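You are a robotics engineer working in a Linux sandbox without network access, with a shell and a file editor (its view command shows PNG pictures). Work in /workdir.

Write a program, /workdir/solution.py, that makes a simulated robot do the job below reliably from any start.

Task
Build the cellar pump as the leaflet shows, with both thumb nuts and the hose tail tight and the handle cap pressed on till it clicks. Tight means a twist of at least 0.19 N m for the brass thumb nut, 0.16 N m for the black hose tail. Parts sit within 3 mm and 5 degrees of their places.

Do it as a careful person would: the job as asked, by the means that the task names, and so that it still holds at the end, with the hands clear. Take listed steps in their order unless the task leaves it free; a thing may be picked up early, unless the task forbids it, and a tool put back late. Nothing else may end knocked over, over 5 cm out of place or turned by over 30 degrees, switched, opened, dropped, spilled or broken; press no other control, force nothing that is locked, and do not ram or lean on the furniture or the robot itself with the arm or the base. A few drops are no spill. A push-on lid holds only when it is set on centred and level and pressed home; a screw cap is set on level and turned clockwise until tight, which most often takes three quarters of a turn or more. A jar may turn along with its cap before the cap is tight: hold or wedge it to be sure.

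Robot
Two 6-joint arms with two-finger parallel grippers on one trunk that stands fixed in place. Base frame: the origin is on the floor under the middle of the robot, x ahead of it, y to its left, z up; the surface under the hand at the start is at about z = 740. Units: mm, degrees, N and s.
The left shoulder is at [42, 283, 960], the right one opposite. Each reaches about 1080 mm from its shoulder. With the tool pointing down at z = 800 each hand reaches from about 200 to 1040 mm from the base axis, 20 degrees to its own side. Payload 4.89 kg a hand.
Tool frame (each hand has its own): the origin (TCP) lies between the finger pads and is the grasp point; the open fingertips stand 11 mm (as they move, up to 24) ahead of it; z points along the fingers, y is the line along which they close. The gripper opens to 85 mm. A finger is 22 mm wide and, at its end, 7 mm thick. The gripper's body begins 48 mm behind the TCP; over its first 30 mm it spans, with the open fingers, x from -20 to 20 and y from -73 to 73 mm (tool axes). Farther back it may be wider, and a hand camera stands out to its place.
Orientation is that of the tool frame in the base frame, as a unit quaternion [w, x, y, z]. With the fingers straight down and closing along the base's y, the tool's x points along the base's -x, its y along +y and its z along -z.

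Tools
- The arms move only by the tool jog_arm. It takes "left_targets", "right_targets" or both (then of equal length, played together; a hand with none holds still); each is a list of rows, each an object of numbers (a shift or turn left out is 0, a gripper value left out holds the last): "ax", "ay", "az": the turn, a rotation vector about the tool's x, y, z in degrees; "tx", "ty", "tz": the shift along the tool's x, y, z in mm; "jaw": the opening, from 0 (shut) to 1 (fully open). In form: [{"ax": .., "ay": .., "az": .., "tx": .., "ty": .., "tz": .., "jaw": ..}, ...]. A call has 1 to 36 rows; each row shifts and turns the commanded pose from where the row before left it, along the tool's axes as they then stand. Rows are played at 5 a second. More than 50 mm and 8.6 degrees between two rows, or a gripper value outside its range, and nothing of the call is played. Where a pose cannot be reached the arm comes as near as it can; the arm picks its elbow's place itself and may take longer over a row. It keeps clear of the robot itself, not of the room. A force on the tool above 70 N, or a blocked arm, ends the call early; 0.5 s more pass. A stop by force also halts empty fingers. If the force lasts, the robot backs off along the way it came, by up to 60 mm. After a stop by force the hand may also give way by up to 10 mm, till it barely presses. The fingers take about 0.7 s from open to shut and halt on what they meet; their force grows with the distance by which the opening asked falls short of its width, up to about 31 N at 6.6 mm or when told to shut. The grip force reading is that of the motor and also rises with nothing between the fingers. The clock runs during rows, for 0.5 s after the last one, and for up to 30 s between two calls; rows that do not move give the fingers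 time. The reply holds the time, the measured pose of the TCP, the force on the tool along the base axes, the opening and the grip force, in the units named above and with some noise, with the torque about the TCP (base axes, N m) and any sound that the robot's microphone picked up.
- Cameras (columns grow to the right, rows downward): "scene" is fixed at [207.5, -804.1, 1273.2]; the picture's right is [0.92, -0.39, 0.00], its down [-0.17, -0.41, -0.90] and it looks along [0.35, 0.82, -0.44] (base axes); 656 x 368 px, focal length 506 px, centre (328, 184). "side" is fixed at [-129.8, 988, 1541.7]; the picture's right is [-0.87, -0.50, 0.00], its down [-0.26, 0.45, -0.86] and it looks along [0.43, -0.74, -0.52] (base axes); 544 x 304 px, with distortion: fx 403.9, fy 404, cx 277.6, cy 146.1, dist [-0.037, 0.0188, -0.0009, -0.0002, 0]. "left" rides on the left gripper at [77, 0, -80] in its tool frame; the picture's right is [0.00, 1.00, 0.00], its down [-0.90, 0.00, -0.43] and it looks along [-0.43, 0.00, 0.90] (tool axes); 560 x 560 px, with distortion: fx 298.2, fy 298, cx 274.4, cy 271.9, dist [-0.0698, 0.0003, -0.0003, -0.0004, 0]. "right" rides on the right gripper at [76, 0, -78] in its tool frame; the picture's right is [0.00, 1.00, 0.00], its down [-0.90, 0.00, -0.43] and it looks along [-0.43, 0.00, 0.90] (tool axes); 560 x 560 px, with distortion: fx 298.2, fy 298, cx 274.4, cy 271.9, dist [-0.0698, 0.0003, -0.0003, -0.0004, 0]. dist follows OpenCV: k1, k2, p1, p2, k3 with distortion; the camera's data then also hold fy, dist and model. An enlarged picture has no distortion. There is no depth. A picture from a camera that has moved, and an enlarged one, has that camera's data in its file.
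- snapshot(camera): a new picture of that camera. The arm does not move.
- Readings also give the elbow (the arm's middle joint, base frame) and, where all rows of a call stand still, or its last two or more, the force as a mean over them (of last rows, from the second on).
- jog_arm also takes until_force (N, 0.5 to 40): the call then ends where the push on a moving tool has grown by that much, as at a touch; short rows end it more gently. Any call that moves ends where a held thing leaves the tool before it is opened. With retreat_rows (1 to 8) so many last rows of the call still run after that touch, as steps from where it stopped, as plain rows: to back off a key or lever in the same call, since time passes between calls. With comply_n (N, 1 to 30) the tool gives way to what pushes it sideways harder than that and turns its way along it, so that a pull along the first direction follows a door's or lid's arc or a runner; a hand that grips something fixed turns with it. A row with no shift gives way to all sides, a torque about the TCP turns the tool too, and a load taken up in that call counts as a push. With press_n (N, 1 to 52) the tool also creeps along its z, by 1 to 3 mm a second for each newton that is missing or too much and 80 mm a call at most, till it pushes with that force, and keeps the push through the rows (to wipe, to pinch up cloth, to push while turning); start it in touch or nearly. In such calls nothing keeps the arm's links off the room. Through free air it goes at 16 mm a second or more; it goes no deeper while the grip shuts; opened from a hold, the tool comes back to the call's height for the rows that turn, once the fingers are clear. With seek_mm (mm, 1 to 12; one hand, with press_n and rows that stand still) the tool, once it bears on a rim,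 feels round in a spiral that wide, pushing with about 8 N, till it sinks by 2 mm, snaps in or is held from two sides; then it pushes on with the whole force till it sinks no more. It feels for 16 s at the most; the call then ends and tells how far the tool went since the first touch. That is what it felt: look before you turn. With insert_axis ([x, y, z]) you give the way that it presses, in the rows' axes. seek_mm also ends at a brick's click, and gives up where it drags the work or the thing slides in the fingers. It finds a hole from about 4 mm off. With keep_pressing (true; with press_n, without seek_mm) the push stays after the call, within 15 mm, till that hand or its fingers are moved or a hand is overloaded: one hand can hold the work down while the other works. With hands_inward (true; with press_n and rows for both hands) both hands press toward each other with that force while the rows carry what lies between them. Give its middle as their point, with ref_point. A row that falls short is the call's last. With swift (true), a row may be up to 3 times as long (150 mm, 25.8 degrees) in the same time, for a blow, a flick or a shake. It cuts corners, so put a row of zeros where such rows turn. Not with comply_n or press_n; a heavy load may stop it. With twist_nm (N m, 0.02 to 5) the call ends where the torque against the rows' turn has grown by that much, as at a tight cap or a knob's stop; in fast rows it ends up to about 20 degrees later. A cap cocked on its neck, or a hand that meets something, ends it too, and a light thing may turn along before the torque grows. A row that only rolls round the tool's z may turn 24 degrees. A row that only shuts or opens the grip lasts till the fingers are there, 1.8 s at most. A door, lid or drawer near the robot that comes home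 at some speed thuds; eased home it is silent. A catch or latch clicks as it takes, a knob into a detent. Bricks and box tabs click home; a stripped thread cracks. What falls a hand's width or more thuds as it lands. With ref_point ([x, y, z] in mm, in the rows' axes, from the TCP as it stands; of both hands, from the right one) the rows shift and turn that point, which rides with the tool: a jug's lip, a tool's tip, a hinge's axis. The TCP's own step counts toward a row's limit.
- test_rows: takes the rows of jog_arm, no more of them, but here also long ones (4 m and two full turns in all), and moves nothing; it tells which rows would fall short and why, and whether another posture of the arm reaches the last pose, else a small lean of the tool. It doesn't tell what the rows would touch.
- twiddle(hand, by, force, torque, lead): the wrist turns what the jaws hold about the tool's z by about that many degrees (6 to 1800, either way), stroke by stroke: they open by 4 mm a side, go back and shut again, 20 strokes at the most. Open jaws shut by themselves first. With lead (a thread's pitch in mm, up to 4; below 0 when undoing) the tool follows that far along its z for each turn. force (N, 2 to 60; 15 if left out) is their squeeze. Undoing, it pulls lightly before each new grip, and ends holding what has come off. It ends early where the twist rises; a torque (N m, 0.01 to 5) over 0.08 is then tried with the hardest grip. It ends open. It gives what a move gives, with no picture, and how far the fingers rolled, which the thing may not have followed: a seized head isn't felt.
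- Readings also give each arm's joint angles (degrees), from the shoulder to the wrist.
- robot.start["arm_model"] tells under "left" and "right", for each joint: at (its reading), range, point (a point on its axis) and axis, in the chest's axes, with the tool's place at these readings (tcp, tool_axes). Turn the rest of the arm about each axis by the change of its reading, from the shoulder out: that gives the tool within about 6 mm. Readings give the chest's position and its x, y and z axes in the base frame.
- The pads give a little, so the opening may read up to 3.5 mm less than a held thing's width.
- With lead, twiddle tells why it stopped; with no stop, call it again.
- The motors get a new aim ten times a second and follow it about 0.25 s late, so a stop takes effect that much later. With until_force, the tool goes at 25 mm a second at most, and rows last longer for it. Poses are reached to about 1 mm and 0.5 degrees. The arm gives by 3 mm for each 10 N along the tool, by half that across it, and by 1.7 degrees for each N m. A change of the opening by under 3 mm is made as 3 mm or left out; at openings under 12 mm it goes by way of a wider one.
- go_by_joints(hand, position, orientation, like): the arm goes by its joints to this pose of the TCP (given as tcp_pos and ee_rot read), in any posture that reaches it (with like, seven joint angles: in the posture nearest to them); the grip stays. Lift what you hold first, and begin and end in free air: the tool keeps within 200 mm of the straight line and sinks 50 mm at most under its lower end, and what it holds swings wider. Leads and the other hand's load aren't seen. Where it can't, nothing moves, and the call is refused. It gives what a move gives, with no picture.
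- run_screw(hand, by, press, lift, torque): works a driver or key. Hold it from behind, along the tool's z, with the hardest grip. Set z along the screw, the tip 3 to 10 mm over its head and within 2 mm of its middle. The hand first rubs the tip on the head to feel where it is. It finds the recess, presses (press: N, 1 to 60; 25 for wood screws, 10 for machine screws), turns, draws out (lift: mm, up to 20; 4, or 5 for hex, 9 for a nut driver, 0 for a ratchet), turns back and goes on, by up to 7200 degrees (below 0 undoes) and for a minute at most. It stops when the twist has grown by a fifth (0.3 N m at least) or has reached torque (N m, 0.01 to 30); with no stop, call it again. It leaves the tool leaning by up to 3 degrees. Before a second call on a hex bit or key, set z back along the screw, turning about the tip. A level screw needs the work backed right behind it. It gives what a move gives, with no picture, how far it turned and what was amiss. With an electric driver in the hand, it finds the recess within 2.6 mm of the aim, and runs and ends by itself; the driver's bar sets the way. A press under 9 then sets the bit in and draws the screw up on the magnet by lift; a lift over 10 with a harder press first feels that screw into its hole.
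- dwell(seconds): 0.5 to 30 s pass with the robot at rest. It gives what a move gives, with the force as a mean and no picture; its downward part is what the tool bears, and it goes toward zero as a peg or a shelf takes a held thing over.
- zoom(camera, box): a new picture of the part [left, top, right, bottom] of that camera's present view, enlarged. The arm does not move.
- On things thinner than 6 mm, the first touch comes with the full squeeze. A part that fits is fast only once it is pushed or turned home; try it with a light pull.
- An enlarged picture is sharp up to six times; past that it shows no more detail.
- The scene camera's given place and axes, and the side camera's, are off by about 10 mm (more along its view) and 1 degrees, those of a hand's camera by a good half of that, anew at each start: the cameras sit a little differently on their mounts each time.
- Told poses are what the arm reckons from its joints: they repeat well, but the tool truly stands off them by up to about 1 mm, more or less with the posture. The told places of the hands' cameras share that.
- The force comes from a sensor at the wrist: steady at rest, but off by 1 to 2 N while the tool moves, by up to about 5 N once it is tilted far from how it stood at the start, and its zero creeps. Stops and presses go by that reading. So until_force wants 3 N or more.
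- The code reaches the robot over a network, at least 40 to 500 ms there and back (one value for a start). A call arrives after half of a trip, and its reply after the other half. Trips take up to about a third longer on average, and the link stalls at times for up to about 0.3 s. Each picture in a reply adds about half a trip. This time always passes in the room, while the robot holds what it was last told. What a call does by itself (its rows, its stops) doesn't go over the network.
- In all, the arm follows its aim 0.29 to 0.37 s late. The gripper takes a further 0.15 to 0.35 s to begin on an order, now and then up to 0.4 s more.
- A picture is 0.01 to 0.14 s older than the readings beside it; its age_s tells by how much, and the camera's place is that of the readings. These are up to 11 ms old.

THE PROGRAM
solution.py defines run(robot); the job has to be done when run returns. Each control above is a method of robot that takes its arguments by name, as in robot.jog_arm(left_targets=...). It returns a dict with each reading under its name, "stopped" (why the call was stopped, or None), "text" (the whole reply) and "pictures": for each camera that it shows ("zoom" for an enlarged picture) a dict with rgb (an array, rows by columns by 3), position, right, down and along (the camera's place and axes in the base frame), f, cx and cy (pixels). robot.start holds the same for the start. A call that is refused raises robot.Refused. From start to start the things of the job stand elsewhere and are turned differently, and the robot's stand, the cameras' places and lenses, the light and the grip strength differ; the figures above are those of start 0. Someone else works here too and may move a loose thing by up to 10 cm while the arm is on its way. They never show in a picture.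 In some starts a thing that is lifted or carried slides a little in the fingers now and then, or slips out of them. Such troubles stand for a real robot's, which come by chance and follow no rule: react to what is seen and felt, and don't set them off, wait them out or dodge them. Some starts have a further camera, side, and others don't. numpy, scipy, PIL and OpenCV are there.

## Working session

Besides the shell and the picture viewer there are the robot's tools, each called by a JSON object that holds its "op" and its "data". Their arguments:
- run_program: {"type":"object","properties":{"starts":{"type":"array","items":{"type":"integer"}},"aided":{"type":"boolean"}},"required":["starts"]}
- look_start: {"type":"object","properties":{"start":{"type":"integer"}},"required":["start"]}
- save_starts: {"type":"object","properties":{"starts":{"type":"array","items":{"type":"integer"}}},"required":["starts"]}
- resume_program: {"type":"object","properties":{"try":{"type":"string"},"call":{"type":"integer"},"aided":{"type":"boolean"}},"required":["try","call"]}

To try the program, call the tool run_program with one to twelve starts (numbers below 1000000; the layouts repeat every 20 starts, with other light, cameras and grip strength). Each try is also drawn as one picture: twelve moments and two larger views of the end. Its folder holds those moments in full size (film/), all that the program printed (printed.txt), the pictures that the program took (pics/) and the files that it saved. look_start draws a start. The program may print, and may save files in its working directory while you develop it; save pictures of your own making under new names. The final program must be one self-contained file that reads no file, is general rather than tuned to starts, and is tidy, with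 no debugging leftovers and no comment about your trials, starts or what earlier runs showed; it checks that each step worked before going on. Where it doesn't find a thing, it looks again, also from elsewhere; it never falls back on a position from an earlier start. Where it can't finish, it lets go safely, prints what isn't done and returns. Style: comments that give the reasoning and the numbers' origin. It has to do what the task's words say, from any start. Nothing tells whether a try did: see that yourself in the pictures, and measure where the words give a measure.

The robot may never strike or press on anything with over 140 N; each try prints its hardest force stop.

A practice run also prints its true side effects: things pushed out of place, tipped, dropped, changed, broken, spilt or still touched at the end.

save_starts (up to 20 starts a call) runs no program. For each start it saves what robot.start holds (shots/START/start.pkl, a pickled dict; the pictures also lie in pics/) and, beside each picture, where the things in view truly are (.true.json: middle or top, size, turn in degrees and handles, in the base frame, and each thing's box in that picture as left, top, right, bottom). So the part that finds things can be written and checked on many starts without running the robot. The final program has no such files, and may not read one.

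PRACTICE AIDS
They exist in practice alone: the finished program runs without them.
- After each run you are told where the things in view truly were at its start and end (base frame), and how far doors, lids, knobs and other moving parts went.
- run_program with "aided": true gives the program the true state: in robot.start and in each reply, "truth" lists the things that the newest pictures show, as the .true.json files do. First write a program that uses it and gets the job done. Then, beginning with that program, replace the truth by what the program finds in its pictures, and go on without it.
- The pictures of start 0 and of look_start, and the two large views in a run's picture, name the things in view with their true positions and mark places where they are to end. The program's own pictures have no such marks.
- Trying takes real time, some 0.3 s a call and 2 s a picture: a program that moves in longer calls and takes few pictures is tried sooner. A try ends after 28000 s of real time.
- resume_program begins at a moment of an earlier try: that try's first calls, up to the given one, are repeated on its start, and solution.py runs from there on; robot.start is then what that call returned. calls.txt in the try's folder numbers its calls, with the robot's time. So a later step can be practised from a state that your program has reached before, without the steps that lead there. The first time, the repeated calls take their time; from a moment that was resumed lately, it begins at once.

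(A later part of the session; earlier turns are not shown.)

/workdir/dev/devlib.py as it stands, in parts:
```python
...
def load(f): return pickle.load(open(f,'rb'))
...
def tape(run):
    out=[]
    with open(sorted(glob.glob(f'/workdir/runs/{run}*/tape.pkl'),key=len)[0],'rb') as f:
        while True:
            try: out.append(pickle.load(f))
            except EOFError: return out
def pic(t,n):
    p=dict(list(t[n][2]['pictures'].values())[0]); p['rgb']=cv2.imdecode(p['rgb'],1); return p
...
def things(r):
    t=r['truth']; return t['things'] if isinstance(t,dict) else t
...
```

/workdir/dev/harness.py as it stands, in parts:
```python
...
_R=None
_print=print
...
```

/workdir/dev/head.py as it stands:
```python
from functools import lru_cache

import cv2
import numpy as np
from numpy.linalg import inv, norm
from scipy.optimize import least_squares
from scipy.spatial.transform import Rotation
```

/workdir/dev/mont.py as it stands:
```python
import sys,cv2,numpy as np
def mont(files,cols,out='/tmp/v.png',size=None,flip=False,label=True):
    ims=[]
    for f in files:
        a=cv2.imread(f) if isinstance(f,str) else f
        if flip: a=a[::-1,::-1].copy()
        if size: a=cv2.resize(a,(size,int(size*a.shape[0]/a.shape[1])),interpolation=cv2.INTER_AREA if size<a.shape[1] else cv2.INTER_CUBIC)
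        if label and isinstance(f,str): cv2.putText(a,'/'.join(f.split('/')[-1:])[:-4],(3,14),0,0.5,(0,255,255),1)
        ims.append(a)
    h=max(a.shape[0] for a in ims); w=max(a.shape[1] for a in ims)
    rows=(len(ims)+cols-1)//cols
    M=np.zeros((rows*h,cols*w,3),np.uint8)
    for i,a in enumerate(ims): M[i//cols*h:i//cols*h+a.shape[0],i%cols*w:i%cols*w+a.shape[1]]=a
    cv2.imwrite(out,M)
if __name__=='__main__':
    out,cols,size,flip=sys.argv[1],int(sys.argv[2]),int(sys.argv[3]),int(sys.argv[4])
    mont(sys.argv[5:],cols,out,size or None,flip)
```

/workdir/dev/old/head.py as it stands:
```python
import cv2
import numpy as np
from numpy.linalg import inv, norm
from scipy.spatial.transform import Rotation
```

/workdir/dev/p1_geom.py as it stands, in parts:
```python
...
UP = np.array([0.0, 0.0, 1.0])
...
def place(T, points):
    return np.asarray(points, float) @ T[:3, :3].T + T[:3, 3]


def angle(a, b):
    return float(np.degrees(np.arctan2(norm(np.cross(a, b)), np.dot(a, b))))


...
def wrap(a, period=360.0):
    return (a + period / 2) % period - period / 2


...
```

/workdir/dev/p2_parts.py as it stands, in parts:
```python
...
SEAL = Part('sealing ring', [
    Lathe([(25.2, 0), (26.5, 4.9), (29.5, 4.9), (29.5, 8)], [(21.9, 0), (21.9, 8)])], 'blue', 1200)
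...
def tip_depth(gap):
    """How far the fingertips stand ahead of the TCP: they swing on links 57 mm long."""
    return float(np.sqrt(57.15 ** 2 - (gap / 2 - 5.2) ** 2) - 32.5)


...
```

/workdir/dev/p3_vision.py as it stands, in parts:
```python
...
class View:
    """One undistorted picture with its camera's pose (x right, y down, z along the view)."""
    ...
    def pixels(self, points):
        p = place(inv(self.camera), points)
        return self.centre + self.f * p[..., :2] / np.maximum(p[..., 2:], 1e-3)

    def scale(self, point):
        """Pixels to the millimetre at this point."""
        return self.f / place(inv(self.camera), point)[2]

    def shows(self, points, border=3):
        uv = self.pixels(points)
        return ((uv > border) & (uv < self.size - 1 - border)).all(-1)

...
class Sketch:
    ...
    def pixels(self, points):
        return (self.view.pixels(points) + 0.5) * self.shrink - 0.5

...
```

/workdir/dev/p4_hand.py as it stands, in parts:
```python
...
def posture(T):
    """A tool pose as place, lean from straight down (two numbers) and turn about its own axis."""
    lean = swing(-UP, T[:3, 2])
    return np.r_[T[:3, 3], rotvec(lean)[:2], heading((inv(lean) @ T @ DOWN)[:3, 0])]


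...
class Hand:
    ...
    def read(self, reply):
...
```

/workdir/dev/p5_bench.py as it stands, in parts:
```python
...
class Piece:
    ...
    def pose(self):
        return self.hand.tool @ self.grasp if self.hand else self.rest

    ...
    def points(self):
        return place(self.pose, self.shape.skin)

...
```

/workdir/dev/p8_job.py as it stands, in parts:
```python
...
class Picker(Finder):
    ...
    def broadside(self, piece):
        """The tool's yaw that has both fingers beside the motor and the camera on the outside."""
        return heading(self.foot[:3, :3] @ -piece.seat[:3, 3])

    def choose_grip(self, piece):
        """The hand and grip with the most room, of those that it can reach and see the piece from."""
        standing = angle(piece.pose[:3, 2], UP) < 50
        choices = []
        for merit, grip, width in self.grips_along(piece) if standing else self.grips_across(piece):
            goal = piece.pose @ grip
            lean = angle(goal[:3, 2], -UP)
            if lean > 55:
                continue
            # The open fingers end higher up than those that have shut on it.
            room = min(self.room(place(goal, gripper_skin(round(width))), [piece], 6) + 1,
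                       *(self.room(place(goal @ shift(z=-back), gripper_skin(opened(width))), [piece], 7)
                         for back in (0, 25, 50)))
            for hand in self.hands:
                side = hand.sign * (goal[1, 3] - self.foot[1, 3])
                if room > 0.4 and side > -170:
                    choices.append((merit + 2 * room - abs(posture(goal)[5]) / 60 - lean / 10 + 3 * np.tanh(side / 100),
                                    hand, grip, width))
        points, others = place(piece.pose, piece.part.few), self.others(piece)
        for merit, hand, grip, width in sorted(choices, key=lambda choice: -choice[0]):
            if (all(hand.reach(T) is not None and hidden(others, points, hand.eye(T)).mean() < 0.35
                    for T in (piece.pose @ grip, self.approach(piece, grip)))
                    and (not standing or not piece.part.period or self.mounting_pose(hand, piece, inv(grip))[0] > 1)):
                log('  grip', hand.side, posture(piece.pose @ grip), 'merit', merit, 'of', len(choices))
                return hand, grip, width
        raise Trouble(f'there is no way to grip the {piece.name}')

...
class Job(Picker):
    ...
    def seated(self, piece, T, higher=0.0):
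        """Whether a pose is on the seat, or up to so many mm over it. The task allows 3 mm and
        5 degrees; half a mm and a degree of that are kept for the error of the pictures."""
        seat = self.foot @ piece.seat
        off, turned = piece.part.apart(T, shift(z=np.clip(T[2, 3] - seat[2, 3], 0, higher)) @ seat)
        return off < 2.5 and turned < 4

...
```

```bash
cd /workdir/dev; cat build.py harness.py y_test.py devlib.py mock.py t_detect.py
```

```text
"""build.py : dev solution.py with the harness; build.py resume RUN LABEL : from a checkpoint; build.py replay RUN UPTO [CKRUN LABEL]; build.py final : the clean program"""
import sys,glob,re,os,pickle
def source(extra=True):
    fs=['/workdir/dev/head.py']+sorted(glob.glob('/workdir/dev/p[0-9]*.py'))+(sorted(glob.glob('/workdir/dev/y_*.py')) if extra else [])
    return '\n\n\n'.join(open(f).read().strip('\n') for f in fs)+'\n'
def rundir(r): return sorted(glob.glob(f'/workdir/runs/{r}*'),key=len)[0]
def dev(a):
    tape=state=None; upto=0
    if a: tape=rundir(a[1])+'/tape.pkl'
    if a and a[0]=='resume': state=rundir(a[1])+f'/ck_{a[2]}.pkl'
    if a and a[0]=='replay':
        upto=int(a[2])
        if len(a)>3: state=rundir(a[3])+f'/ck_{a[4]}.pkl'
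    if state and a[0]=='resume': print('resume at',os.path.basename(rundir(a[1])),'call',pickle.load(open(state,'rb'))['n'])
    return source()+f'\nREPLAY,UPTO,STATE={tape!r},{upto},{state!r}\n'+open('/workdir/dev/harness.py').read()
if __name__=='__main__':
    a=sys.argv[1:]
    if a==['final']:
        s=source(False); s=re.sub(r'^ *(log|checkpoint)\(.*\n','',s,flags=re.M)
    else: s=dev(a)
    compile(s,'solution.py','exec'); open('/workdir/solution.py','w').write(s); print(len(s.split('\n')),'lines')


# ==== DEV HARNESS (not part of the final program)
import pickle as _pk, os as _os, time as _time
np.set_printoptions(precision=2, suppress=True, linewidth=170)
def _pack(r):
    r=dict(r); r['pictures']={k:{**p,'rgb':cv2.imencode('.png',np.ascontiguousarray(p['rgb']),[cv2.IMWRITE_PNG_COMPRESSION,1])[1]} for k,p in r.get('pictures',{}).items()}; return r
def _unpack(r):
    r=dict(r); r['pictures']={k:{**p,'rgb':cv2.imdecode(p['rgb'],1)} for k,p in r.get('pictures',{}).items()}; return r
def _tape(path,most=10**9):
    out=[]
    with open(path,'rb') as f:
        while len(out)<most:
            try: out.append(_pk.load(f))
            except EOFError: break
    return out
class _End(BaseException): pass
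class _Rec:
    def __init__(s, robot, replay=None, upto=0, state=None):
        s.robot=robot; s.n=0; s.upto=upto; s.tape=_tape(replay) if replay and upto else None; s.state=state
        s.Refused=robot.Refused if robot else type('Refused',(Exception,),{})
        s.start=_unpack(_tape(replay,1)[0][2]) if replay else robot.start
        s.f=open('tape.pkl','wb') if robot else None; s.last=s.start; s.log('start',{},s.start)
        if state:
            s.n=state['n']
            for _ in range(s.n): s.log('skip',{},{})
    def log(s,name,kw,r):
        if s.f: _pk.dump((name,kw,_pack(r)),s.f); s.f.flush()
    def __getattr__(s,name):
        def call(**kw):
            s.n+=1
            if s.tape and s.n<=s.upto:
                if s.n>=len(s.tape): raise _End('end of tape')
                n2,kw2,r=s.tape[s.n]; r=_unpack(r); kw=kw2
                if n2!=name: raise _End(f'replay diverged at {s.n}: {name} vs {n2}')
                if 'refused' in r: raise s.Refused(r['refused'])
            elif s.robot is None: raise _End('end of replay')
            else:
                try: r=getattr(s.robot,name)(**kw)
                except s.Refused as e:
                    s.log(name,kw,{'refused':str(e)}); print(f'   [{s.n}] {name} REFUSED',e); raise
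            s.log(name,kw,r); s.last=r
            extra=[l for l in r['text'].split('\n') if not l.startswith(('t:','left','right','chest','taken','truth')) and 'of its own' not in l and 'changed by as much as was asked' not in l]
            if extra: print(f'   [{s.n}] {name}',' | '.join(extra)[:300])
            return r
        return call
_R=None
_print=print
def print(*a,**k):
    if _R and _R.tape and _R.robot and _R.n<_R.upto: return
    _print(*[round(float(x),2) if isinstance(x,(float,np.floating)) else x for x in a],**k,flush=True)
def log(*a): print(f'#{_R.n if _R else 0}',*a)
def _plain(o): return {k:v for k,v in vars(o).items() if isinstance(v,(np.ndarray,bool,int,float,type(None))) and k in KEEP}
KEEP=('tool','aim','joints','gap','force','torque','correction','grasp','rest','fitted','foot','table')
def checkpoint(job,label):
    st=dict(n=_R.n,label=label,job=_plain(job),hands=[_plain(h) for h in job.hands],pieces=[(_plain(p),job.hands.index(p.hand) if p.hand else None) for p in job.pieces])
    if _R.robot: _pk.dump(st,open(f'ck_{label}.pkl','wb'))
    print('#### checkpoint',label,'call',_R.n,'cpu',_time.process_time())
def restore(job):
    st=_R.state
    if not st: return None
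    vars(job).update(st['job'])
    for p,(d,k) in zip(job.pieces,st['pieces']): vars(p).update(d); p.hand=None if k is None else job.hands[k]
    for h,d in zip(job.hands,st['hands']): vars(h).update(d)
    return st['label']
_run=run
def run(robot):
    global _R
    _R=_Rec(robot,REPLAY,UPTO,_pk.load(open(STATE,'rb')) if STATE else None); t0=_time.process_time()
    try: _run(_R)
    finally: print('cpu',_time.process_time()-t0)
NAMES={'strainer ring':'slotted strainer ring','casing':'yellow pump casing','shaft':'white ceramic shaft','impeller':'red impeller','sealing ring':'blue sealing ring','motor':'pump motor','thumb nut':'brass thumb nut','valve poppet':'green valve poppet','hose tail':'black hose tail','handle cap':'yellow handle cap'}
def things(r):
    t=r['truth']; return t['things'] if isinstance(t,dict) else t
def truth_setup(job,robot):
    th=list(things(robot.start))
    f=[t for t in th if t['name']=='pump foot'][0]; job.foot=shift(*f['centre'][:2],f['foot_top_z'][0])@turn(z=f['yaw'])
    for p in job.pieces:
        t=[t for t in th if t['name']==NAMES[p.name]][0]; th.remove(t)
        p.rest=shift(*t['centre'])@turn(z=t['yaw'])@shift(0,23.5*(p.part is CASING),-t['size'][2]/2)
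        if p.part is TAIL: p.rest=shift(638,-237,769)@turn(z=185)@turn(y=104)@shift(0,0,-29.5)
def show(robot,name):
    for t in things(robot.last):
        if t['name']==NAMES.get(name,name) and t['centre'][2]>770: print('   truth',{k:v for k,v in t.items() if k not in('box','size')})
def run(robot):
    job=Job(robot); t0=_time.time()
    for x in (570,760):
        play({h:h.glide([tool_at(x,240*h.sign,1130)]) for h in job.hands})
        log('at',robot.last['t'],[posture(h.tool) for h in job.hands],_time.time()-t0)
        for h in job.hands:
            for b in [(0,0,320,320),(240,0,560,320)]+[(u,v,u+200,v+200) for u in (0,180,360) for v in ((0,150) if x==570 else (60,))]:
                robot.zoom(camera=h.side,box=list(b))
        log('pics',robot.last['t'],_time.time()-t0)
    truth_setup(job,robot)
    for cam in ('scene','side'):
        if cam in robot.start['pictures']:
            v=View(robot.start['pictures'][cam]); u=v.pixels(place(job.foot,[0,0,60.]))
            r=robot.zoom(camera=cam,box=[int(u[0]-60),int(u[1]-60),int(u[0]+60),int(u[1]+60)]); p=r['pictures']['zoom']; log(cam,p['rgb'].shape,p['f'])
    log('end',robot.last['t'],_time.time()-t0,t0%10000)
# dev only: load the program's parts and helpers for drawing
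import pickle,sys,glob,time
sys.path.insert(0,'/workdir/dev')
from mont import mont
for f in ['/workdir/dev/head.py']+sorted(glob.glob('/workdir/dev/p[0-9]*.py')): exec(compile(open(f).read(),f,'exec'))
np.set_printoptions(precision=2,suppress=True,linewidth=170)
def load(f): return pickle.load(open(f,'rb'))
def draw(v,items,gamma=0.7,screens=()):
    a=(255*(v.rgb[:,:,::-1]/255.)**gamma).astype(np.uint8)
    for k,(solids,T) in enumerate(items):
        p,t=v.seen_edges(solids,T,max(.4,6/v.scale(T[:3,3])),screens)
        for u in v.pixels(place(T,p)): cv2.circle(a,(int(round(u[0]*4)),int(round(u[1]*4))),3,[(255,0,255),(0,255,0),(0,0,255)][k%3],-1,cv2.LINE_AA,2)
    return a
def tape(run):
    out=[]
    with open(sorted(glob.glob(f'/workdir/runs/{run}*/tape.pkl'),key=len)[0],'rb') as f:
        while True:
            try: out.append(pickle.load(f))
            except EOFError: return out
def pic(t,n):
    p=dict(list(t[n][2]['pictures'].values())[0]); p['rgb']=cv2.imdecode(p['rgb'],1); return p
def bgr(t,n,g=0.75):
    a=(255*(pic(t,n)['rgb'][:,:,::-1]/255.)**g).astype(np.uint8); cv2.putText(a,str(n),(5,25),0,.8,(0,0,255),2); return a
def toolof(r,side):
    w,*v=r[side+'_ee_rot']; T=shift(*r[side+'_tcp_pos']); T[:3,:3]=Rotation.from_quat([*v,w]).as_matrix(); return T
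def offline(args,hook=None):
    """replay a tape offline with the current code: offline(['replay','008','100'])"""
    import build
    g={'__name__':'sol'}; exec(compile(build.dev(args),'sol','exec'),g)
    if hook: hook(g)
    try: g['run'](None)
    except g['_End'] as e: print('END',e)
    return g
def jobat(run,label):
    """the job as it stood at a checkpoint"""
    t=tape(run); st=load(glob.glob(f'/workdir/runs/{run}*/ck_{label}.pkl')[0])
    class R: pass
    r=R(); r.start=dict(t[0][2]); r.start['pictures']={k:{**p,'rgb':cv2.imdecode(p['rgb'],1)} for k,p in r.start['pictures'].items()}
    job=Job(r); vars(job).update(st['job'])
    for p,(d,k) in zip(job.pieces,st['pieces']): vars(p).update(d); p.hand=None if k is None else job.hands[k]
    for h,d in zip(job.hands,st['hands']): vars(h).update(d)
    return job,t
def log(*a): print(*a)
def checkpoint(*a): pass
NAMES={'strainer ring':'slotted strainer ring','casing':'yellow pump casing','shaft':'white ceramic shaft','impeller':'red impeller','sealing ring':'blue sealing ring','motor':'pump motor','thumb nut':'brass thumb nut','valve poppet':'green valve poppet','hose tail':'black hose tail','handle cap':'yellow handle cap'}
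def things(r):
    t=r['truth']; return t['things'] if isinstance(t,dict) else t
def robot_of(t):
    class R: pass
    r=R(); r.start=dict(t[0][2]); r.start['pictures']={c:{**p,'rgb':cv2.imdecode(p['rgb'],1)} for c,p in r.start['pictures'].items()}; return r
"""dev only: runs the program on a kinematic stand-in with perfect vision; checks planning, clearances and time. mock.py layouts [v] [drop=NAME] [move=NAME]"""
exec(open('/workdir/dev/devlib.py').read())
import json
V='v' in sys.argv[2:]
OPT=dict(a.split('=') for a in sys.argv[2:] if '=' in a)
def log(*a):
    if V and not str(a[0]).strip().startswith(('measure','survey','calib')): print(f'{R.t:.0f}',*[round(float(x),2) if isinstance(x,(float,np.floating)) else x for x in a])
class Robot:
    class Refused(Exception): pass
    def __init__(s,k):
        s.rng=np.random.default_rng(k+int(OPT.get('seed',0))*100); s.start=load(f'/workdir/shots/{k}/start.pkl'); s.t=0; s.calls=0; s.warn={}
        th=[]
        for f in glob.glob(f'/workdir/shots/{k}/pics/*.true.json'):
            x=json.load(open(f)); x=x['things'] if isinstance(x,dict) else x
            th+=[t for t in x if not any(t['name']==u['name'] and t['centre']==u['centre'] for u in th)]
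        f=[t for t in th if t['name']=='pump foot'][0]
        s.w=Finder(s); s.w.foot=shift(*f['centre'][:2],752)@turn(z=f['yaw'])
        for p in s.w.pieces:
            t=[t for t in th if t['name']==NAMES[p.name]][0]; th.remove(t); c=np.array(t['centre'])
            loc=place(inv(s.w.foot),c); out=s.w.foot[:3,:3]@unit((loc-np.clip(loc,[-310,-80,-99],[310,160,99]))+1e-6)
            if t['tilt']>50:
                for _ in range(50):
                    T=shift(*c)@turn(z=s.rng.uniform(0,360))@turn(y=t['tilt'])@shift(*-p.part.middle)
                    if s.w.room(place(T,p.part.skin))>-1.5: break
            else: T=shift(*c)@turn(*t['tilt']*unit(np.cross(UP,out)))@turn(z=t['yaw'])@shift(0,23.5*(p.part is CASING),-t['size'][2]/2)
            p.rest=T
        s.h={h.side:h for h in s.w.hands}; s.events=dict(OPT); s.carried=0
    def note(s,what,v):
        if v<s.warn.get(what,(99,))[0]: s.warn[what]=(round(float(v),1),round(s.t))
    def reply(s,stopped=None,text=''):
        r={'stopped':stopped,'text':text,'t':s.t,'pictures':{}}
        for n,h in s.h.items():
            q=Rotation.from_matrix(h.tool[:3,:3]).as_quat()
            r.update({f'{n}_tcp_pos':h.tool[:3,3].copy(),f'{n}_ee_rot':[q[3],*q[:3]],f'{n}_joint angles':h.joints,f'{n}_ft_force':[0,0,0],f'{n}_ft_torque':[0,0,0],f'{n}_finger_gap':h.gap})
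        return r
    def on_axis(s,p): 
        for q in s.w.pieces:
            d=(p.pose-s.w.foot@q.seat)[:3,3]
            if q.part is p.part and norm(d[:2])<2: return d[2]
    def jaw(s,h,g):
        p=s.w.held(h)
        if p and g>h.gap+1: p.rest=p.pose; p.hand=None; p=None
        if g<h.gap and not p:
            for q in s.w.pieces:
                pts=place(inv(h.tool),q.points()); tip=tip_depth(30)
                pts=pts[(abs(pts[:,0])<11)&(pts[:,2]<tip)&(pts[:,2]>tip-38)&(abs(pts[:,1])<h.gap/2)]
                if len(pts) and np.ptp(pts[:,1])>g:
                    w=np.ptp(pts[:,1]); q.grasp=inv(h.tool)@q.pose; q.hand=h
                    g=g if q.part is SEAL else w; break
        elif p: g=h.gap
        h.gap=g
    def fall(s,p,at):
        for _ in range(200):
            spot=at+np.r_[s.rng.normal(0,40,2),0]
            poses=[T for T in s.w.resting(p.part,spot,True) if abs(T[2,2])<0.4] if OPT.get('lie') else s.w.resting(p.part,spot,False)[:1]
            T=poses[s.rng.integers(len(poses))]; p.hand=None; p.rest=None
            if s.w.room(place(T,p.part.skin))>-1.5: break
        p.rest=T
    def jog_arm(s,left_targets=(),right_targets=(),swift=False,until_force=None,twist_nm=None,press_n=None,seek_mm=None):
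        s.calls+=1; s.t+=0.65; n=max(len(left_targets),len(right_targets)); assert 1<=n<=36,n
        for i in range(n):
            s.t+=0.2
            for side,rows in (('left',left_targets),('right',right_targets)):
                if not rows: continue
                h=s.h[side]; row=rows[i]; st=np.array([row.get(k,0.) for k in ROW_KEYS]); m=3 if swift else 1
                if norm(st[:3])>50*m or norm(st[3:])>(24 if norm(st[:5])<1e-6 and not swift else 8.6*m)+1e-6: raise s.Refused(f'row too long {st}')
                if until_force: s.t+=max(0,norm(st[:3])/25-0.2)
                if list(row)==['jaw']: s.t+=0.6
                T=h.tool@shift(*st[:3])@turn(*st[3:]); q=h.solve(T,h.joints); assert q is not None
                h.joints=q; p=s.w.held(h); z0=p and s.on_axis(p); old=h.tool; h.tool=T
                if p and p.twist and z0 is not None and z0<p.bears+.01 and abs(st[5])>1:
                    z=max(0,z0-st[5]*p.pitch/360); P=old@p.grasp; p.grasp=inv(T)@shift(z=z-z0)@P
                    if z==0 and twist_nm: return s.reply('twist')
                elif p and until_force and s.on_axis(p) is not None and s.on_axis(p)<p.bears:
                    h.tool=shift(z=p.bears-s.on_axis(p))@T; return s.reply('force')
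                elif p and until_force and s.w.room(p.points())<-0.5 and s.on_axis(p) is None: return s.reply('force')
                if press_n and p and p.part is CAP and press_n>20: h.tool=shift(z=-s.on_axis(p))@T; return s.reply(None,'a click')
                if until_force and h.gap==0 and T[2,3]-tip_depth(0)<752+BUSH_TOP: h.tool=shift(z=752+BUSH_TOP+tip_depth(0)-T[2,3])@T; return s.reply('force')
                if 'jaw' in row: assert 0<=row['jaw']<=1; s.jaw(h,85*row['jaw'])
                p=s.w.held(h)
                if p and p.name.endswith(s.events.get('drop','-')) and norm(st[:2])>20:
                    del s.events['drop']; s.fall(p,p.pose[:3,3]); h.gap=0 if p.part is not SEAL else h.gap; return s.reply('left the tool')
                if norm(st)>0 and h.gap>0 or p:
                    g=place(h.tool,gripper_skin(round(h.gap))[::2]); near=[q for q in s.w.pieces if norm(place(q.pose,q.part.middle)-h.tool[:3,3])<70 and abs(place(inv(h.tool),place(q.pose,q.part.middle))[1])<8]
                    s.note('grip'+('F' if norm(st[:3])>12 else ''),s.w.room(g,near))
                    if p and norm(st[:2])>8 and p.points()[:,2].min()>790: s.note('load',s.w.room(p.points()))
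                    o=s.w.other(h); s.note('hands',distance(fingers(round(o.gap))+WRIST,place(inv(o.tool),g)).min())
                    s.note('bones/10',norm(h.bones(h.joints)[:20,None]-o.bones(o.joints)[:20],axis=2).min()/10)
        return s.reply()
    def zoom(s,camera,box):
        s.t+=0.4; h=s.h[camera]; C=h.tool@h.mount; assert 0<=box[0]<box[2]<=560 and 0<=box[1]<box[3]<=560,box
        return {'pictures':{'zoom':dict(rgb=np.zeros((56,56,3),np.uint8),position=C[:3,3],right=C[:3,0],down=C[:3,1],along=C[:3,2],f=20,cx=28,cy=28)}}
def truths(solids):
    out=[p.pose for p in R.w.pieces if p.part.solids is solids or (p.part is SEAL and solids is SQUEEZED_SEAL.solids)]
    return out or [R.w.foot]
def fit(solids,T,views,reach=3,trust=0,screens=()):
    R.t+=0.12; P=min(truths(solids),key=lambda P:norm((P-T)[:3,3]))
    ok=norm((P-T)[:3,3])<15 and angle(P[:3,2],T[:3,2])<30
    return (shift(*R.rng.normal(0,.1,3))@P if ok else T),[0.7 if ok else 0.1]*len(views)
def search(part,sketches,spots,poses,keep=5):
    if len(spots): poses(spots[0])
    taken=[p.rest for p in JOB.standing()]
    return [P for P in truths(part.solids) if len(spots) and norm((spots-place(P,part.middle))[:,:2],axis=1).min()<35 and (len(sketches)==1 or all(norm((P-Q)[:3,3])>3 for Q in taken))]
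class Sketch:
    def __init__(s,view,hand): s.view=view
    def slide(s,part,T,reach): return 1,T
    def coloured(s,*a): return np.array([1.])
    def area(s,c,p,r): return 70*(norm(p-place(R.w.foot,ARROW))<10)
_J=Job
class Job(_J):
    def __init__(s,r):
        global JOB; JOB=s; _J.__init__(s,r); s.times=[]
    def step(s,p):
        if p.name.endswith(R.events.get('move','-')) and p.rest is not None:
            del R.events['move']; q=R.w.pieces[s.pieces.index(p)]; R.fall(q,q.rest[:3,3]+[30,30,0])
        t=R.t; _J.step(s,p); s.times.append(round(R.t-t))
for k in map(int,sys.argv[1].split(',')):
    R=Robot(k); t0=time.process_time(); print('== layout',k); run(R)
    print('   t',round(R.t),JOB.times,'calls',R.calls,'cpu',round(time.process_time()-t0),R.warn,[round(R.on_axis(p),1) if R.on_axis(p) is not None else None for p in R.w.pieces],flush=True)
exec(open('/workdir/dev/devlib.py').read())
V=len(sys.argv)>2
def log(*a):
    if V: print(*[round(float(x),2) if isinstance(x,(float,np.floating)) else x for x in a])
ims=[]
for k in map(int,sys.argv[1].split(',')):
    t=tape(f'015_start{k}')
    job=Finder(robot_of(t))
    for h in job.hands: h.read(t[1][2])
    th=things(t[0][2]); f=[x for x in th if x['name']=='pump foot'][0]; true=shift(*f['centre'][:2],752)@turn(z=-90)
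    views=[View(pic(t,n)) for n in (2,3,10,11)]
    job.overview=lambda x,y:[Sketch(v,job.hands[i//2]) for i,v in enumerate(views)]
    t0=time.process_time(); job.find_foot(); foot=job.foot; print('==',k,'foot',(foot[:3,3]-true[:3,3]),rotvec(foot@inv(true)),round(time.process_time()-t0,1))
    job.foot=true
    for a,b in ((1,0),(2,3)):   # stand-in for the calibration
        T,s=fit(FOOT.solids,true,[views[a]],8,(8,.3)); T,s=fit(FOOT.solids,T,[views[a]],2,(8,.3))
        d=shift(*true[:3,3]-T[:3,3])
        for v in (views[a],views[b]): v.camera=d@v.camera
    sk=job.overview(0,0)
    out=[]
    for p in sorted(job.pieces,key=lambda p:-p.part.area):
        t0=time.process_time(); T=p.rest=job.find_again(p,sk); dt=time.process_time()-t0
        if T is None: out.append(f'{p.name[:6]} NONE {dt:.0f}s'); continue
        s=job.judge(p,T,sk)[0]
        c=place(T,p.part.middle+[0,-23.5*(p.part is CASING),0]); x=min([x for x in th if x['name']==NAMES[p.name]],key=lambda x:norm(x['centre']-c))
        e=norm(x['centre']-c); out.append(f"{p.name[:6]} {s:.2f} e{e:.0f}{'!!!' if e>10 else ''} t{angle(T[:3,2],UP):.0f}/{x['tilt']} {dt:.0f}s")
    print(' | '.join(out),flush=True)
    ims+=[draw(v,[(p.part.solids,p.rest) for p in job.standing()],1) for v in views]
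mont(ims[:8],4,size=480)
```

```bash
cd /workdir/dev
python3 - <<'E'
import re
s=open('mock.py').read()
old=s[s.index("        if g<h.gap and not p:"):s.index("        elif p: g=h.gap")]
new='''        if g<h.gap and not p:
            best=(g,None)
            for q in s.w.pieces:
                pts=place(inv(h.tool),q.points()); tip=tip_depth(30)
                pts=pts[(abs(pts[:,0])<11)&(pts[:,2]<tip)&(pts[:,2]>tip-38)&(abs(pts[:,1])<h.gap/2)]
                if len(pts) and np.ptp(pts[:,1])>best[0]: best=(np.ptp(pts[:,1]),q)
            w,q=best
            if q: q.grasp=inv(h.tool)@q.pose; q.hand=h; g=g if q.part is SEAL else w
'''
s=s.replace(old,new); open('mock.py','w').write(s)
s=open('p8_job.py').read()
s=s.replace('''        standing = angle(piece.pose[:3, 2], UP) < 50
        choices = []
''','''        standing = angle(piece.pose[:3, 2], UP) < 50
        threaded = piece.twist and self.seated(piece, piece.pose, piece.bears)
        choices = []
''').replace('''            if lean > 55:
                continue
''','''            if lean > 55 or threaded and abs(wrap(posture(goal)[5] - self.broadside(piece))) > 10:
                continue
''')
open('p8_job.py','w').write(s)
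s=open('harness.py').read()
s=s.replace("print(f'   [{s.n}] {name} REFUSED',e)","log(name,'REFUSED',e)").replace("if extra: print(f'   [{s.n}] {name}',' | '.join(extra)[:300])","if extra: log('       ~',name,' | '.join(extra)[:400])")
s=s.replace("s.log(name,kw,r); s.last=r\n","s.log(name,kw,r); s.last=r; s.t=r.get('t',s.t)\n").replace("s.robot=robot; s.n=0;","s.robot=robot; s.n=0; s.t=0;")
a=s.index("def print(*a"); b=s.index("def checkpoint")
s=s[:a]+'''_LOG=None
def log(*a):
    global _LOG
    if _R and _R.tape and _R.robot and _R.n<_R.upto: return
    if _R and _R.robot and not _LOG: _LOG=open('log.txt','w')
    _print(f'#{_R.n} {_R.t:.0f}s' if _R else '',*[round(float(x),2) if isinstance(x,(float,np.floating)) else x for x in a],flush=True,file=_LOG)
def print(*a):
    log('PRINT',*a)
    if _LOG: _print(*a,flush=True)
def _plain(o): return {k:v for k,v in vars(o).items() if k in KEEP}
KEEP=('tool','aim','joints','gap','force','torque','correction','clicked','grasp','rest','span','last_seen','misses','fitted','done','foot')
'''+s[b:]
s=s.replace("print('#### checkpoint',label,'call',_R.n,'cpu',_time.process_time())","log('#### checkpoint',label,'cpu',_time.process_time(),'real',round(_time.time()-_T0))")
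s=s.replace("_run=run\n","_run=run; _T0=_time.time()\n").replace("finally: print('cpu',_time.process_time()-t0)","finally: print('sim',round(_R.t),'cpu',round(_time.process_time()-t0),'calls',_R.n)")
open('harness.py','w').write(s)
E
timeout 550 python3 mock.py 0,10,3,11
```

```text
== layout 0
The pump is built.
   t 590 [34, 27, 28, 26, 26, 25, 82, 98, 28, 23, 98, 27] calls 166 cpu 15 {'grip': (0.6, 193), 'bones/10': (30.6, 152), 'gripF': (8.2, 546), 'load': (23.5, 496), 'hands': (10.3, 484)} [np.float64(0.0), np.float64(0.0), np.float64(0.0), np.float64(0.0), np.float64(1.0), np.float64(0.0), np.float64(0.0), np.float64(0.0), np.float64(0.0), np.float64(0.0), np.float64(0.0)]
== layout 10
With the valve poppet: there is no way to grip the valve poppet.
With the valve poppet: there is no way to grip the valve poppet.
With the valve poppet: there is no way to grip the valve poppet.
With the valve poppet: there is no way to grip the valve poppet.
With the valve poppet: there is no way to grip the valve poppet.
With the valve poppet: there is no way to grip the valve poppet.
Stopped, as the valve poppet failed 6 times. Not done: valve poppet, hose tail, handle cap
   t 470 [36, 28, 28, 27, 26, 25, 83, 97, 27] calls 126 cpu 13 {'grip': (0.5, 197), 'bones/10': (30.4, 155), 'gripF': (15.6, 233), 'load': (28.2, 250), 'hands': (72.3, 154)} [np.float64(0.0), np.float64(0.0), np.float64(0.0), np.float64(0.0), np.float64(1.0), np.float64(0.0), np.float64(-0.0), np.float64(-0.0), None, None, None]
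== layout 3
The pump is built.
   t 595 [34, 27, 28, 27, 26, 25, 78, 96, 41, 23, 97, 25] calls 168 cpu 14 {'grip': (0.5, 194), 'bones/10': (30.3, 152), 'gripF': (8.3, 554), 'load': (23.5, 504), 'hands': (10.4, 492)} [np.float64(0.0), np.float64(0.0), np.float64(0.0), np.float64(0.0), np.float64(1.0), np.float64(0.0), np.float64(0.0), np.float64(-0.0), np.float64(0.0), np.float64(0.0), np.float64(0.0)]
== layout 11
The pump is built.
   t 587 [34, 27, 27, 27, 26, 25, 83, 97, 27, 23, 99, 25] calls 165 cpu 15 {'grip': (0.7, 193), 'bones/10': (30.8, 151), 'gripF': (8.2, 546), 'load': (23.6, 496), 'hands': (10.3, 484)} [np.float64(0.0), np.float64(0.0), np.float64(0.0), np.float64(0.0), np.float64(1.0), np.float64(0.0), np.float64(0.0), np.float64(0.0), np.float64(0.0), np.float64(0.0), np.float64(0.0)]
```

```bash
cd /workdir/dev; timeout 500 python3 t_detect.py 0,2,3,5,10,11,13; python3 - <<'E'
import json,glob
for k in range(20):
    th=[]
    for f in glob.glob(f'/workdir/shots/{k}/pics/*.true.json'):
        x=json.load(open(f)); x=x['things'] if isinstance(x,dict) else x
        th+=x
    print(k,[t['centre'] for t in th if t['name']=='pump foot'][0],sorted({t['name'] for t in th}) if k==0 else '')
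E
```

```text
== 0 foot [-0.85  5.61  8.17] [ 0.   0.  -0.8] 2.9
casing 0.67 e3 t1/0 4s | motor 0.52 e4 t1/0 7s | handle 0.49 e3 t3/0 2s | impell 0.53 e16!!! t2/0 1s | hose t 0.47 e2 t104/104 11s | sealin 0.66 e7 t0/0 1s | strain 0.49 e3 t5/0 1s | thumb  0.74 e2 t7/0 1s | thumb  0.71 e2 t3/0 1s | valve  0.59 e20!!! t171/0 1s | shaft 0.19 e0 t0/0 0s
== 2 foot [1.01 5.25 5.48] [0.   0.   0.23] 3.3
casing 0.68 e3 t1/0 3s | motor 0.54 e2 t0/0 7s | handle 0.64 e3 t1/0 2s | impell 0.60 e1 t1/0 1s | hose t 0.45 e4 t112/113 11s | sealin 0.77 e2 t2/0 2s | strain 0.76 e2 t1/0 2s | thumb  0.79 e2 t2/0 1s | thumb  0.69 e2 t2/0 1s | valve  0.43 e10 t1/0 1s | shaft 0.41 e0 t0/0 0s
== 3 foot [ 0.6   3.39 -3.81] [0.   0.   0.18] 2.2
casing 0.72 e2 t0/0 3s | motor 0.55 e3 t8/8 5s | handle 0.56 e475!!! t167/0 6s | impell NONE 1s | hose t 0.49 e1 t104/104 8s | sealin NONE 1s | strain 0.68 e1 t3/0 1s | thumb  0.66 e1 t0/0 1s | thumb  0.66 e3 t7/0 1s | valve  0.55 e8 t2/0 1s | shaft 0.54 e0 t0/0 0s
== 5 foot [-9.54  8.6   4.72] [0. 0. 0.] 2.3
casing 0.70 e1 t1/0 3s | motor 0.57 e5 t14/15 6s | handle 0.55 e4 t1/0 1s | impell 0.63 e1 t0/0 1s | hose t 0.42 e8 t83/83 9s | sealin 0.77 e2 t2/0 2s | strain 0.62 e2 t15/17 1s | thumb  0.73 e1 t3/0 1s | thumb  0.64 e2 t3/0 1s | valve  0.48 e1 t1/0 1s | shaft 0.70 e0 t0/0 0s
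== 10 foot [ 2.17  1.91 -7.26] [0.   0.   0.01] 2.5
casing 0.69 e2 t1/0 3s | motor 0.44 e1 t0/0 5s | handle 0.58 e2 t1/0 1s | impell 0.59 e1 t0/0 1s | hose t 0.41 e1 t86/86 9s | sealin 0.74 e0 t1/0 1s | strain 0.62 e2 t25/25 1s | thumb  0.70 e1 t3/0 1s | thumb  0.59 e1 t3/0 1s | valve  0.26 e7 t90/90 1s | shaft 0.51 e0 t0/0 0s
== 11 foot [-0.07 -3.8  -8.18] [ 0.    0.   -1.03] 2.1
casing 0.71 e6 t1/0 4s | motor 0.46 e4 t1/0 5s | handle 0.54 e2 t1/0 1s | impell 0.66 e3 t1/0 1s | hose t 0.33 e15!!! t97/104 10s | sealin 0.66 e8 t1/0 1s | strain 0.56 e4 t23/21 1s | thumb  0.73 e3 t3/0 1s | thumb  0.66 e1 t5/0 1s | valve  0.41 e12!!! t1/0 1s | shaft 0.06 e0 t0/0 0s
== 13 foot [0.39 0.42 6.5 ] [ 0.    0.   -0.54] 2.2
casing 0.68 e3 t1/0 3s | motor 0.53 e6 t12/12 4s | handle 0.56 e3 t1/0 1s | impell 0.60 e2 t1/0 1s | hose t 0.43 e4 t103/104 9s | sealin NONE 1s | strain 0.69 e2 t15/17 1s | thumb  0.66 e2 t2/0 1s | thumb  0.59 e33!!! t5/0 27s | valve  0.48 e3 t2/0 2s | shaft 0.60 e0 t0/0 0s
0 [560.0, 5.0, 791.0] ['black hose tail', 'blue sealing ring', 'brass thumb nut', 'green valve poppet', 'pump foot', 'pump leaflet', 'pump motor', 'pump work board', 'red impeller', 'slotted strainer ring', 'white ceramic shaft', 'yellow handle cap', 'yellow pump casing']
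1 [560.0, -95.0, 791.0] 
2 [560.0, 55.0, 791.0] 
3 [660.0, 5.0, 791.0] 
4 [660.0, 5.0, 791.0] 
5 [610.0, 55.0, 791.0] 
6 [710.0, -45.0, 791.0] 
7 [610.0, 55.0, 791.0] 
8 [560.0, -95.0, 791.0] 
9 [560.0, 5.0, 791.0] 
10 [610.0, 5.0, 791.0] 
11 [560.0, -45.0, 791.0] 
12 [710.0, -45.0, 791.0] 
13 [660.0, 5.0, 791.0] 
14 [560.0, 105.0, 791.0] 
15 [660.0, -45.0, 791.0] 
16 [710.0, -45.0, 791.0] 
17 [660.0, -45.0, 791.0] 
18 [660.0, 105.0, 791.0] 
19 [710.0, 5.0, 791.0] 
```

```bash
cd /workdir/dev; cat > /tmp/a.py <<'E'
exec(open('/workdir/dev/devlib.py').read())
t=tape('015_start10')
th=things(t[0][2])
for x in th: print(x['name'],x['centre'],x['size'],x.get('tilt'),x['yaw'])
c=np.array([x for x in th if 'poppet' in x['name']][0]['centre'])
ims=[]
for n in range(2,len(t)):
    if t[n][0]=='zoom':
        v=View(pic(t,n))
        if v.shows(c[None],30).all():
            u=v.pixels(c).astype(int); r=int(45*v.scale(c))
            a=v.rgb[max(0,u[1]-r):u[1]+r,max(0,u[0]-r):u[0]+r,::-1]
            ims.append(cv2.resize(a,(400,400),interpolation=cv2.INTER_CUBIC)); print(n,v.scale(c))
mont(ims[:6],3,size=400)
E
python3 /tmp/a.py
```

```text
slotted strainer ring [486.0, 163.0, 761.0] [58.0, 58.0, 20.0] 25 13.0
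yellow pump casing [649.0, 297.0, 774.0] [156.0, 119.0, 44.0] 0 55.0
white ceramic shaft [545.0, -145.0, 785.0] [6.0, 6.0, 66.0] 0 -90.0
red impeller [615.0, -168.0, 773.0] [47.0, 45.0, 43.0] 0 -166.0
blue sealing ring [743.0, 155.0, 765.0] [59.0, 59.0, 8.0] 0 -90.0
pump motor [722.0, -314.0, 796.0] [156.0, 68.0, 88.0] 0 -105.0
green valve poppet [567.0, -365.0, 750.0] [21.0, 21.0, 29.0] 90 -5.0
brass thumb nut [720.0, 93.0, 760.0] [26.0, 26.0, 16.0] 0 -74.0
brass thumb nut [786.0, 64.0, 760.0] [26.0, 26.0, 16.0] 0 -115.0
black hose tail [481.0, -153.0, 762.0] [40.0, 40.0, 59.0] 86 149.0
yellow handle cap [717.0, -68.0, 774.0] [58.0, 58.0, 44.0] 0 87.0
pump foot [610.0, 5.0, 791.0] [164.0, 100.0, 78.0] 0 -90.0
pump work board [650.0, 5.0, 759.0] [700.0, 320.0, 38.0] 0 -90.0
pump leaflet [922.0, 5.0, 873.0] [420.0, 193.0, 265.0] 0 -90.0
2 0.9918371448472303
6 1.6790441949106303
7 1.8324777045564649
```

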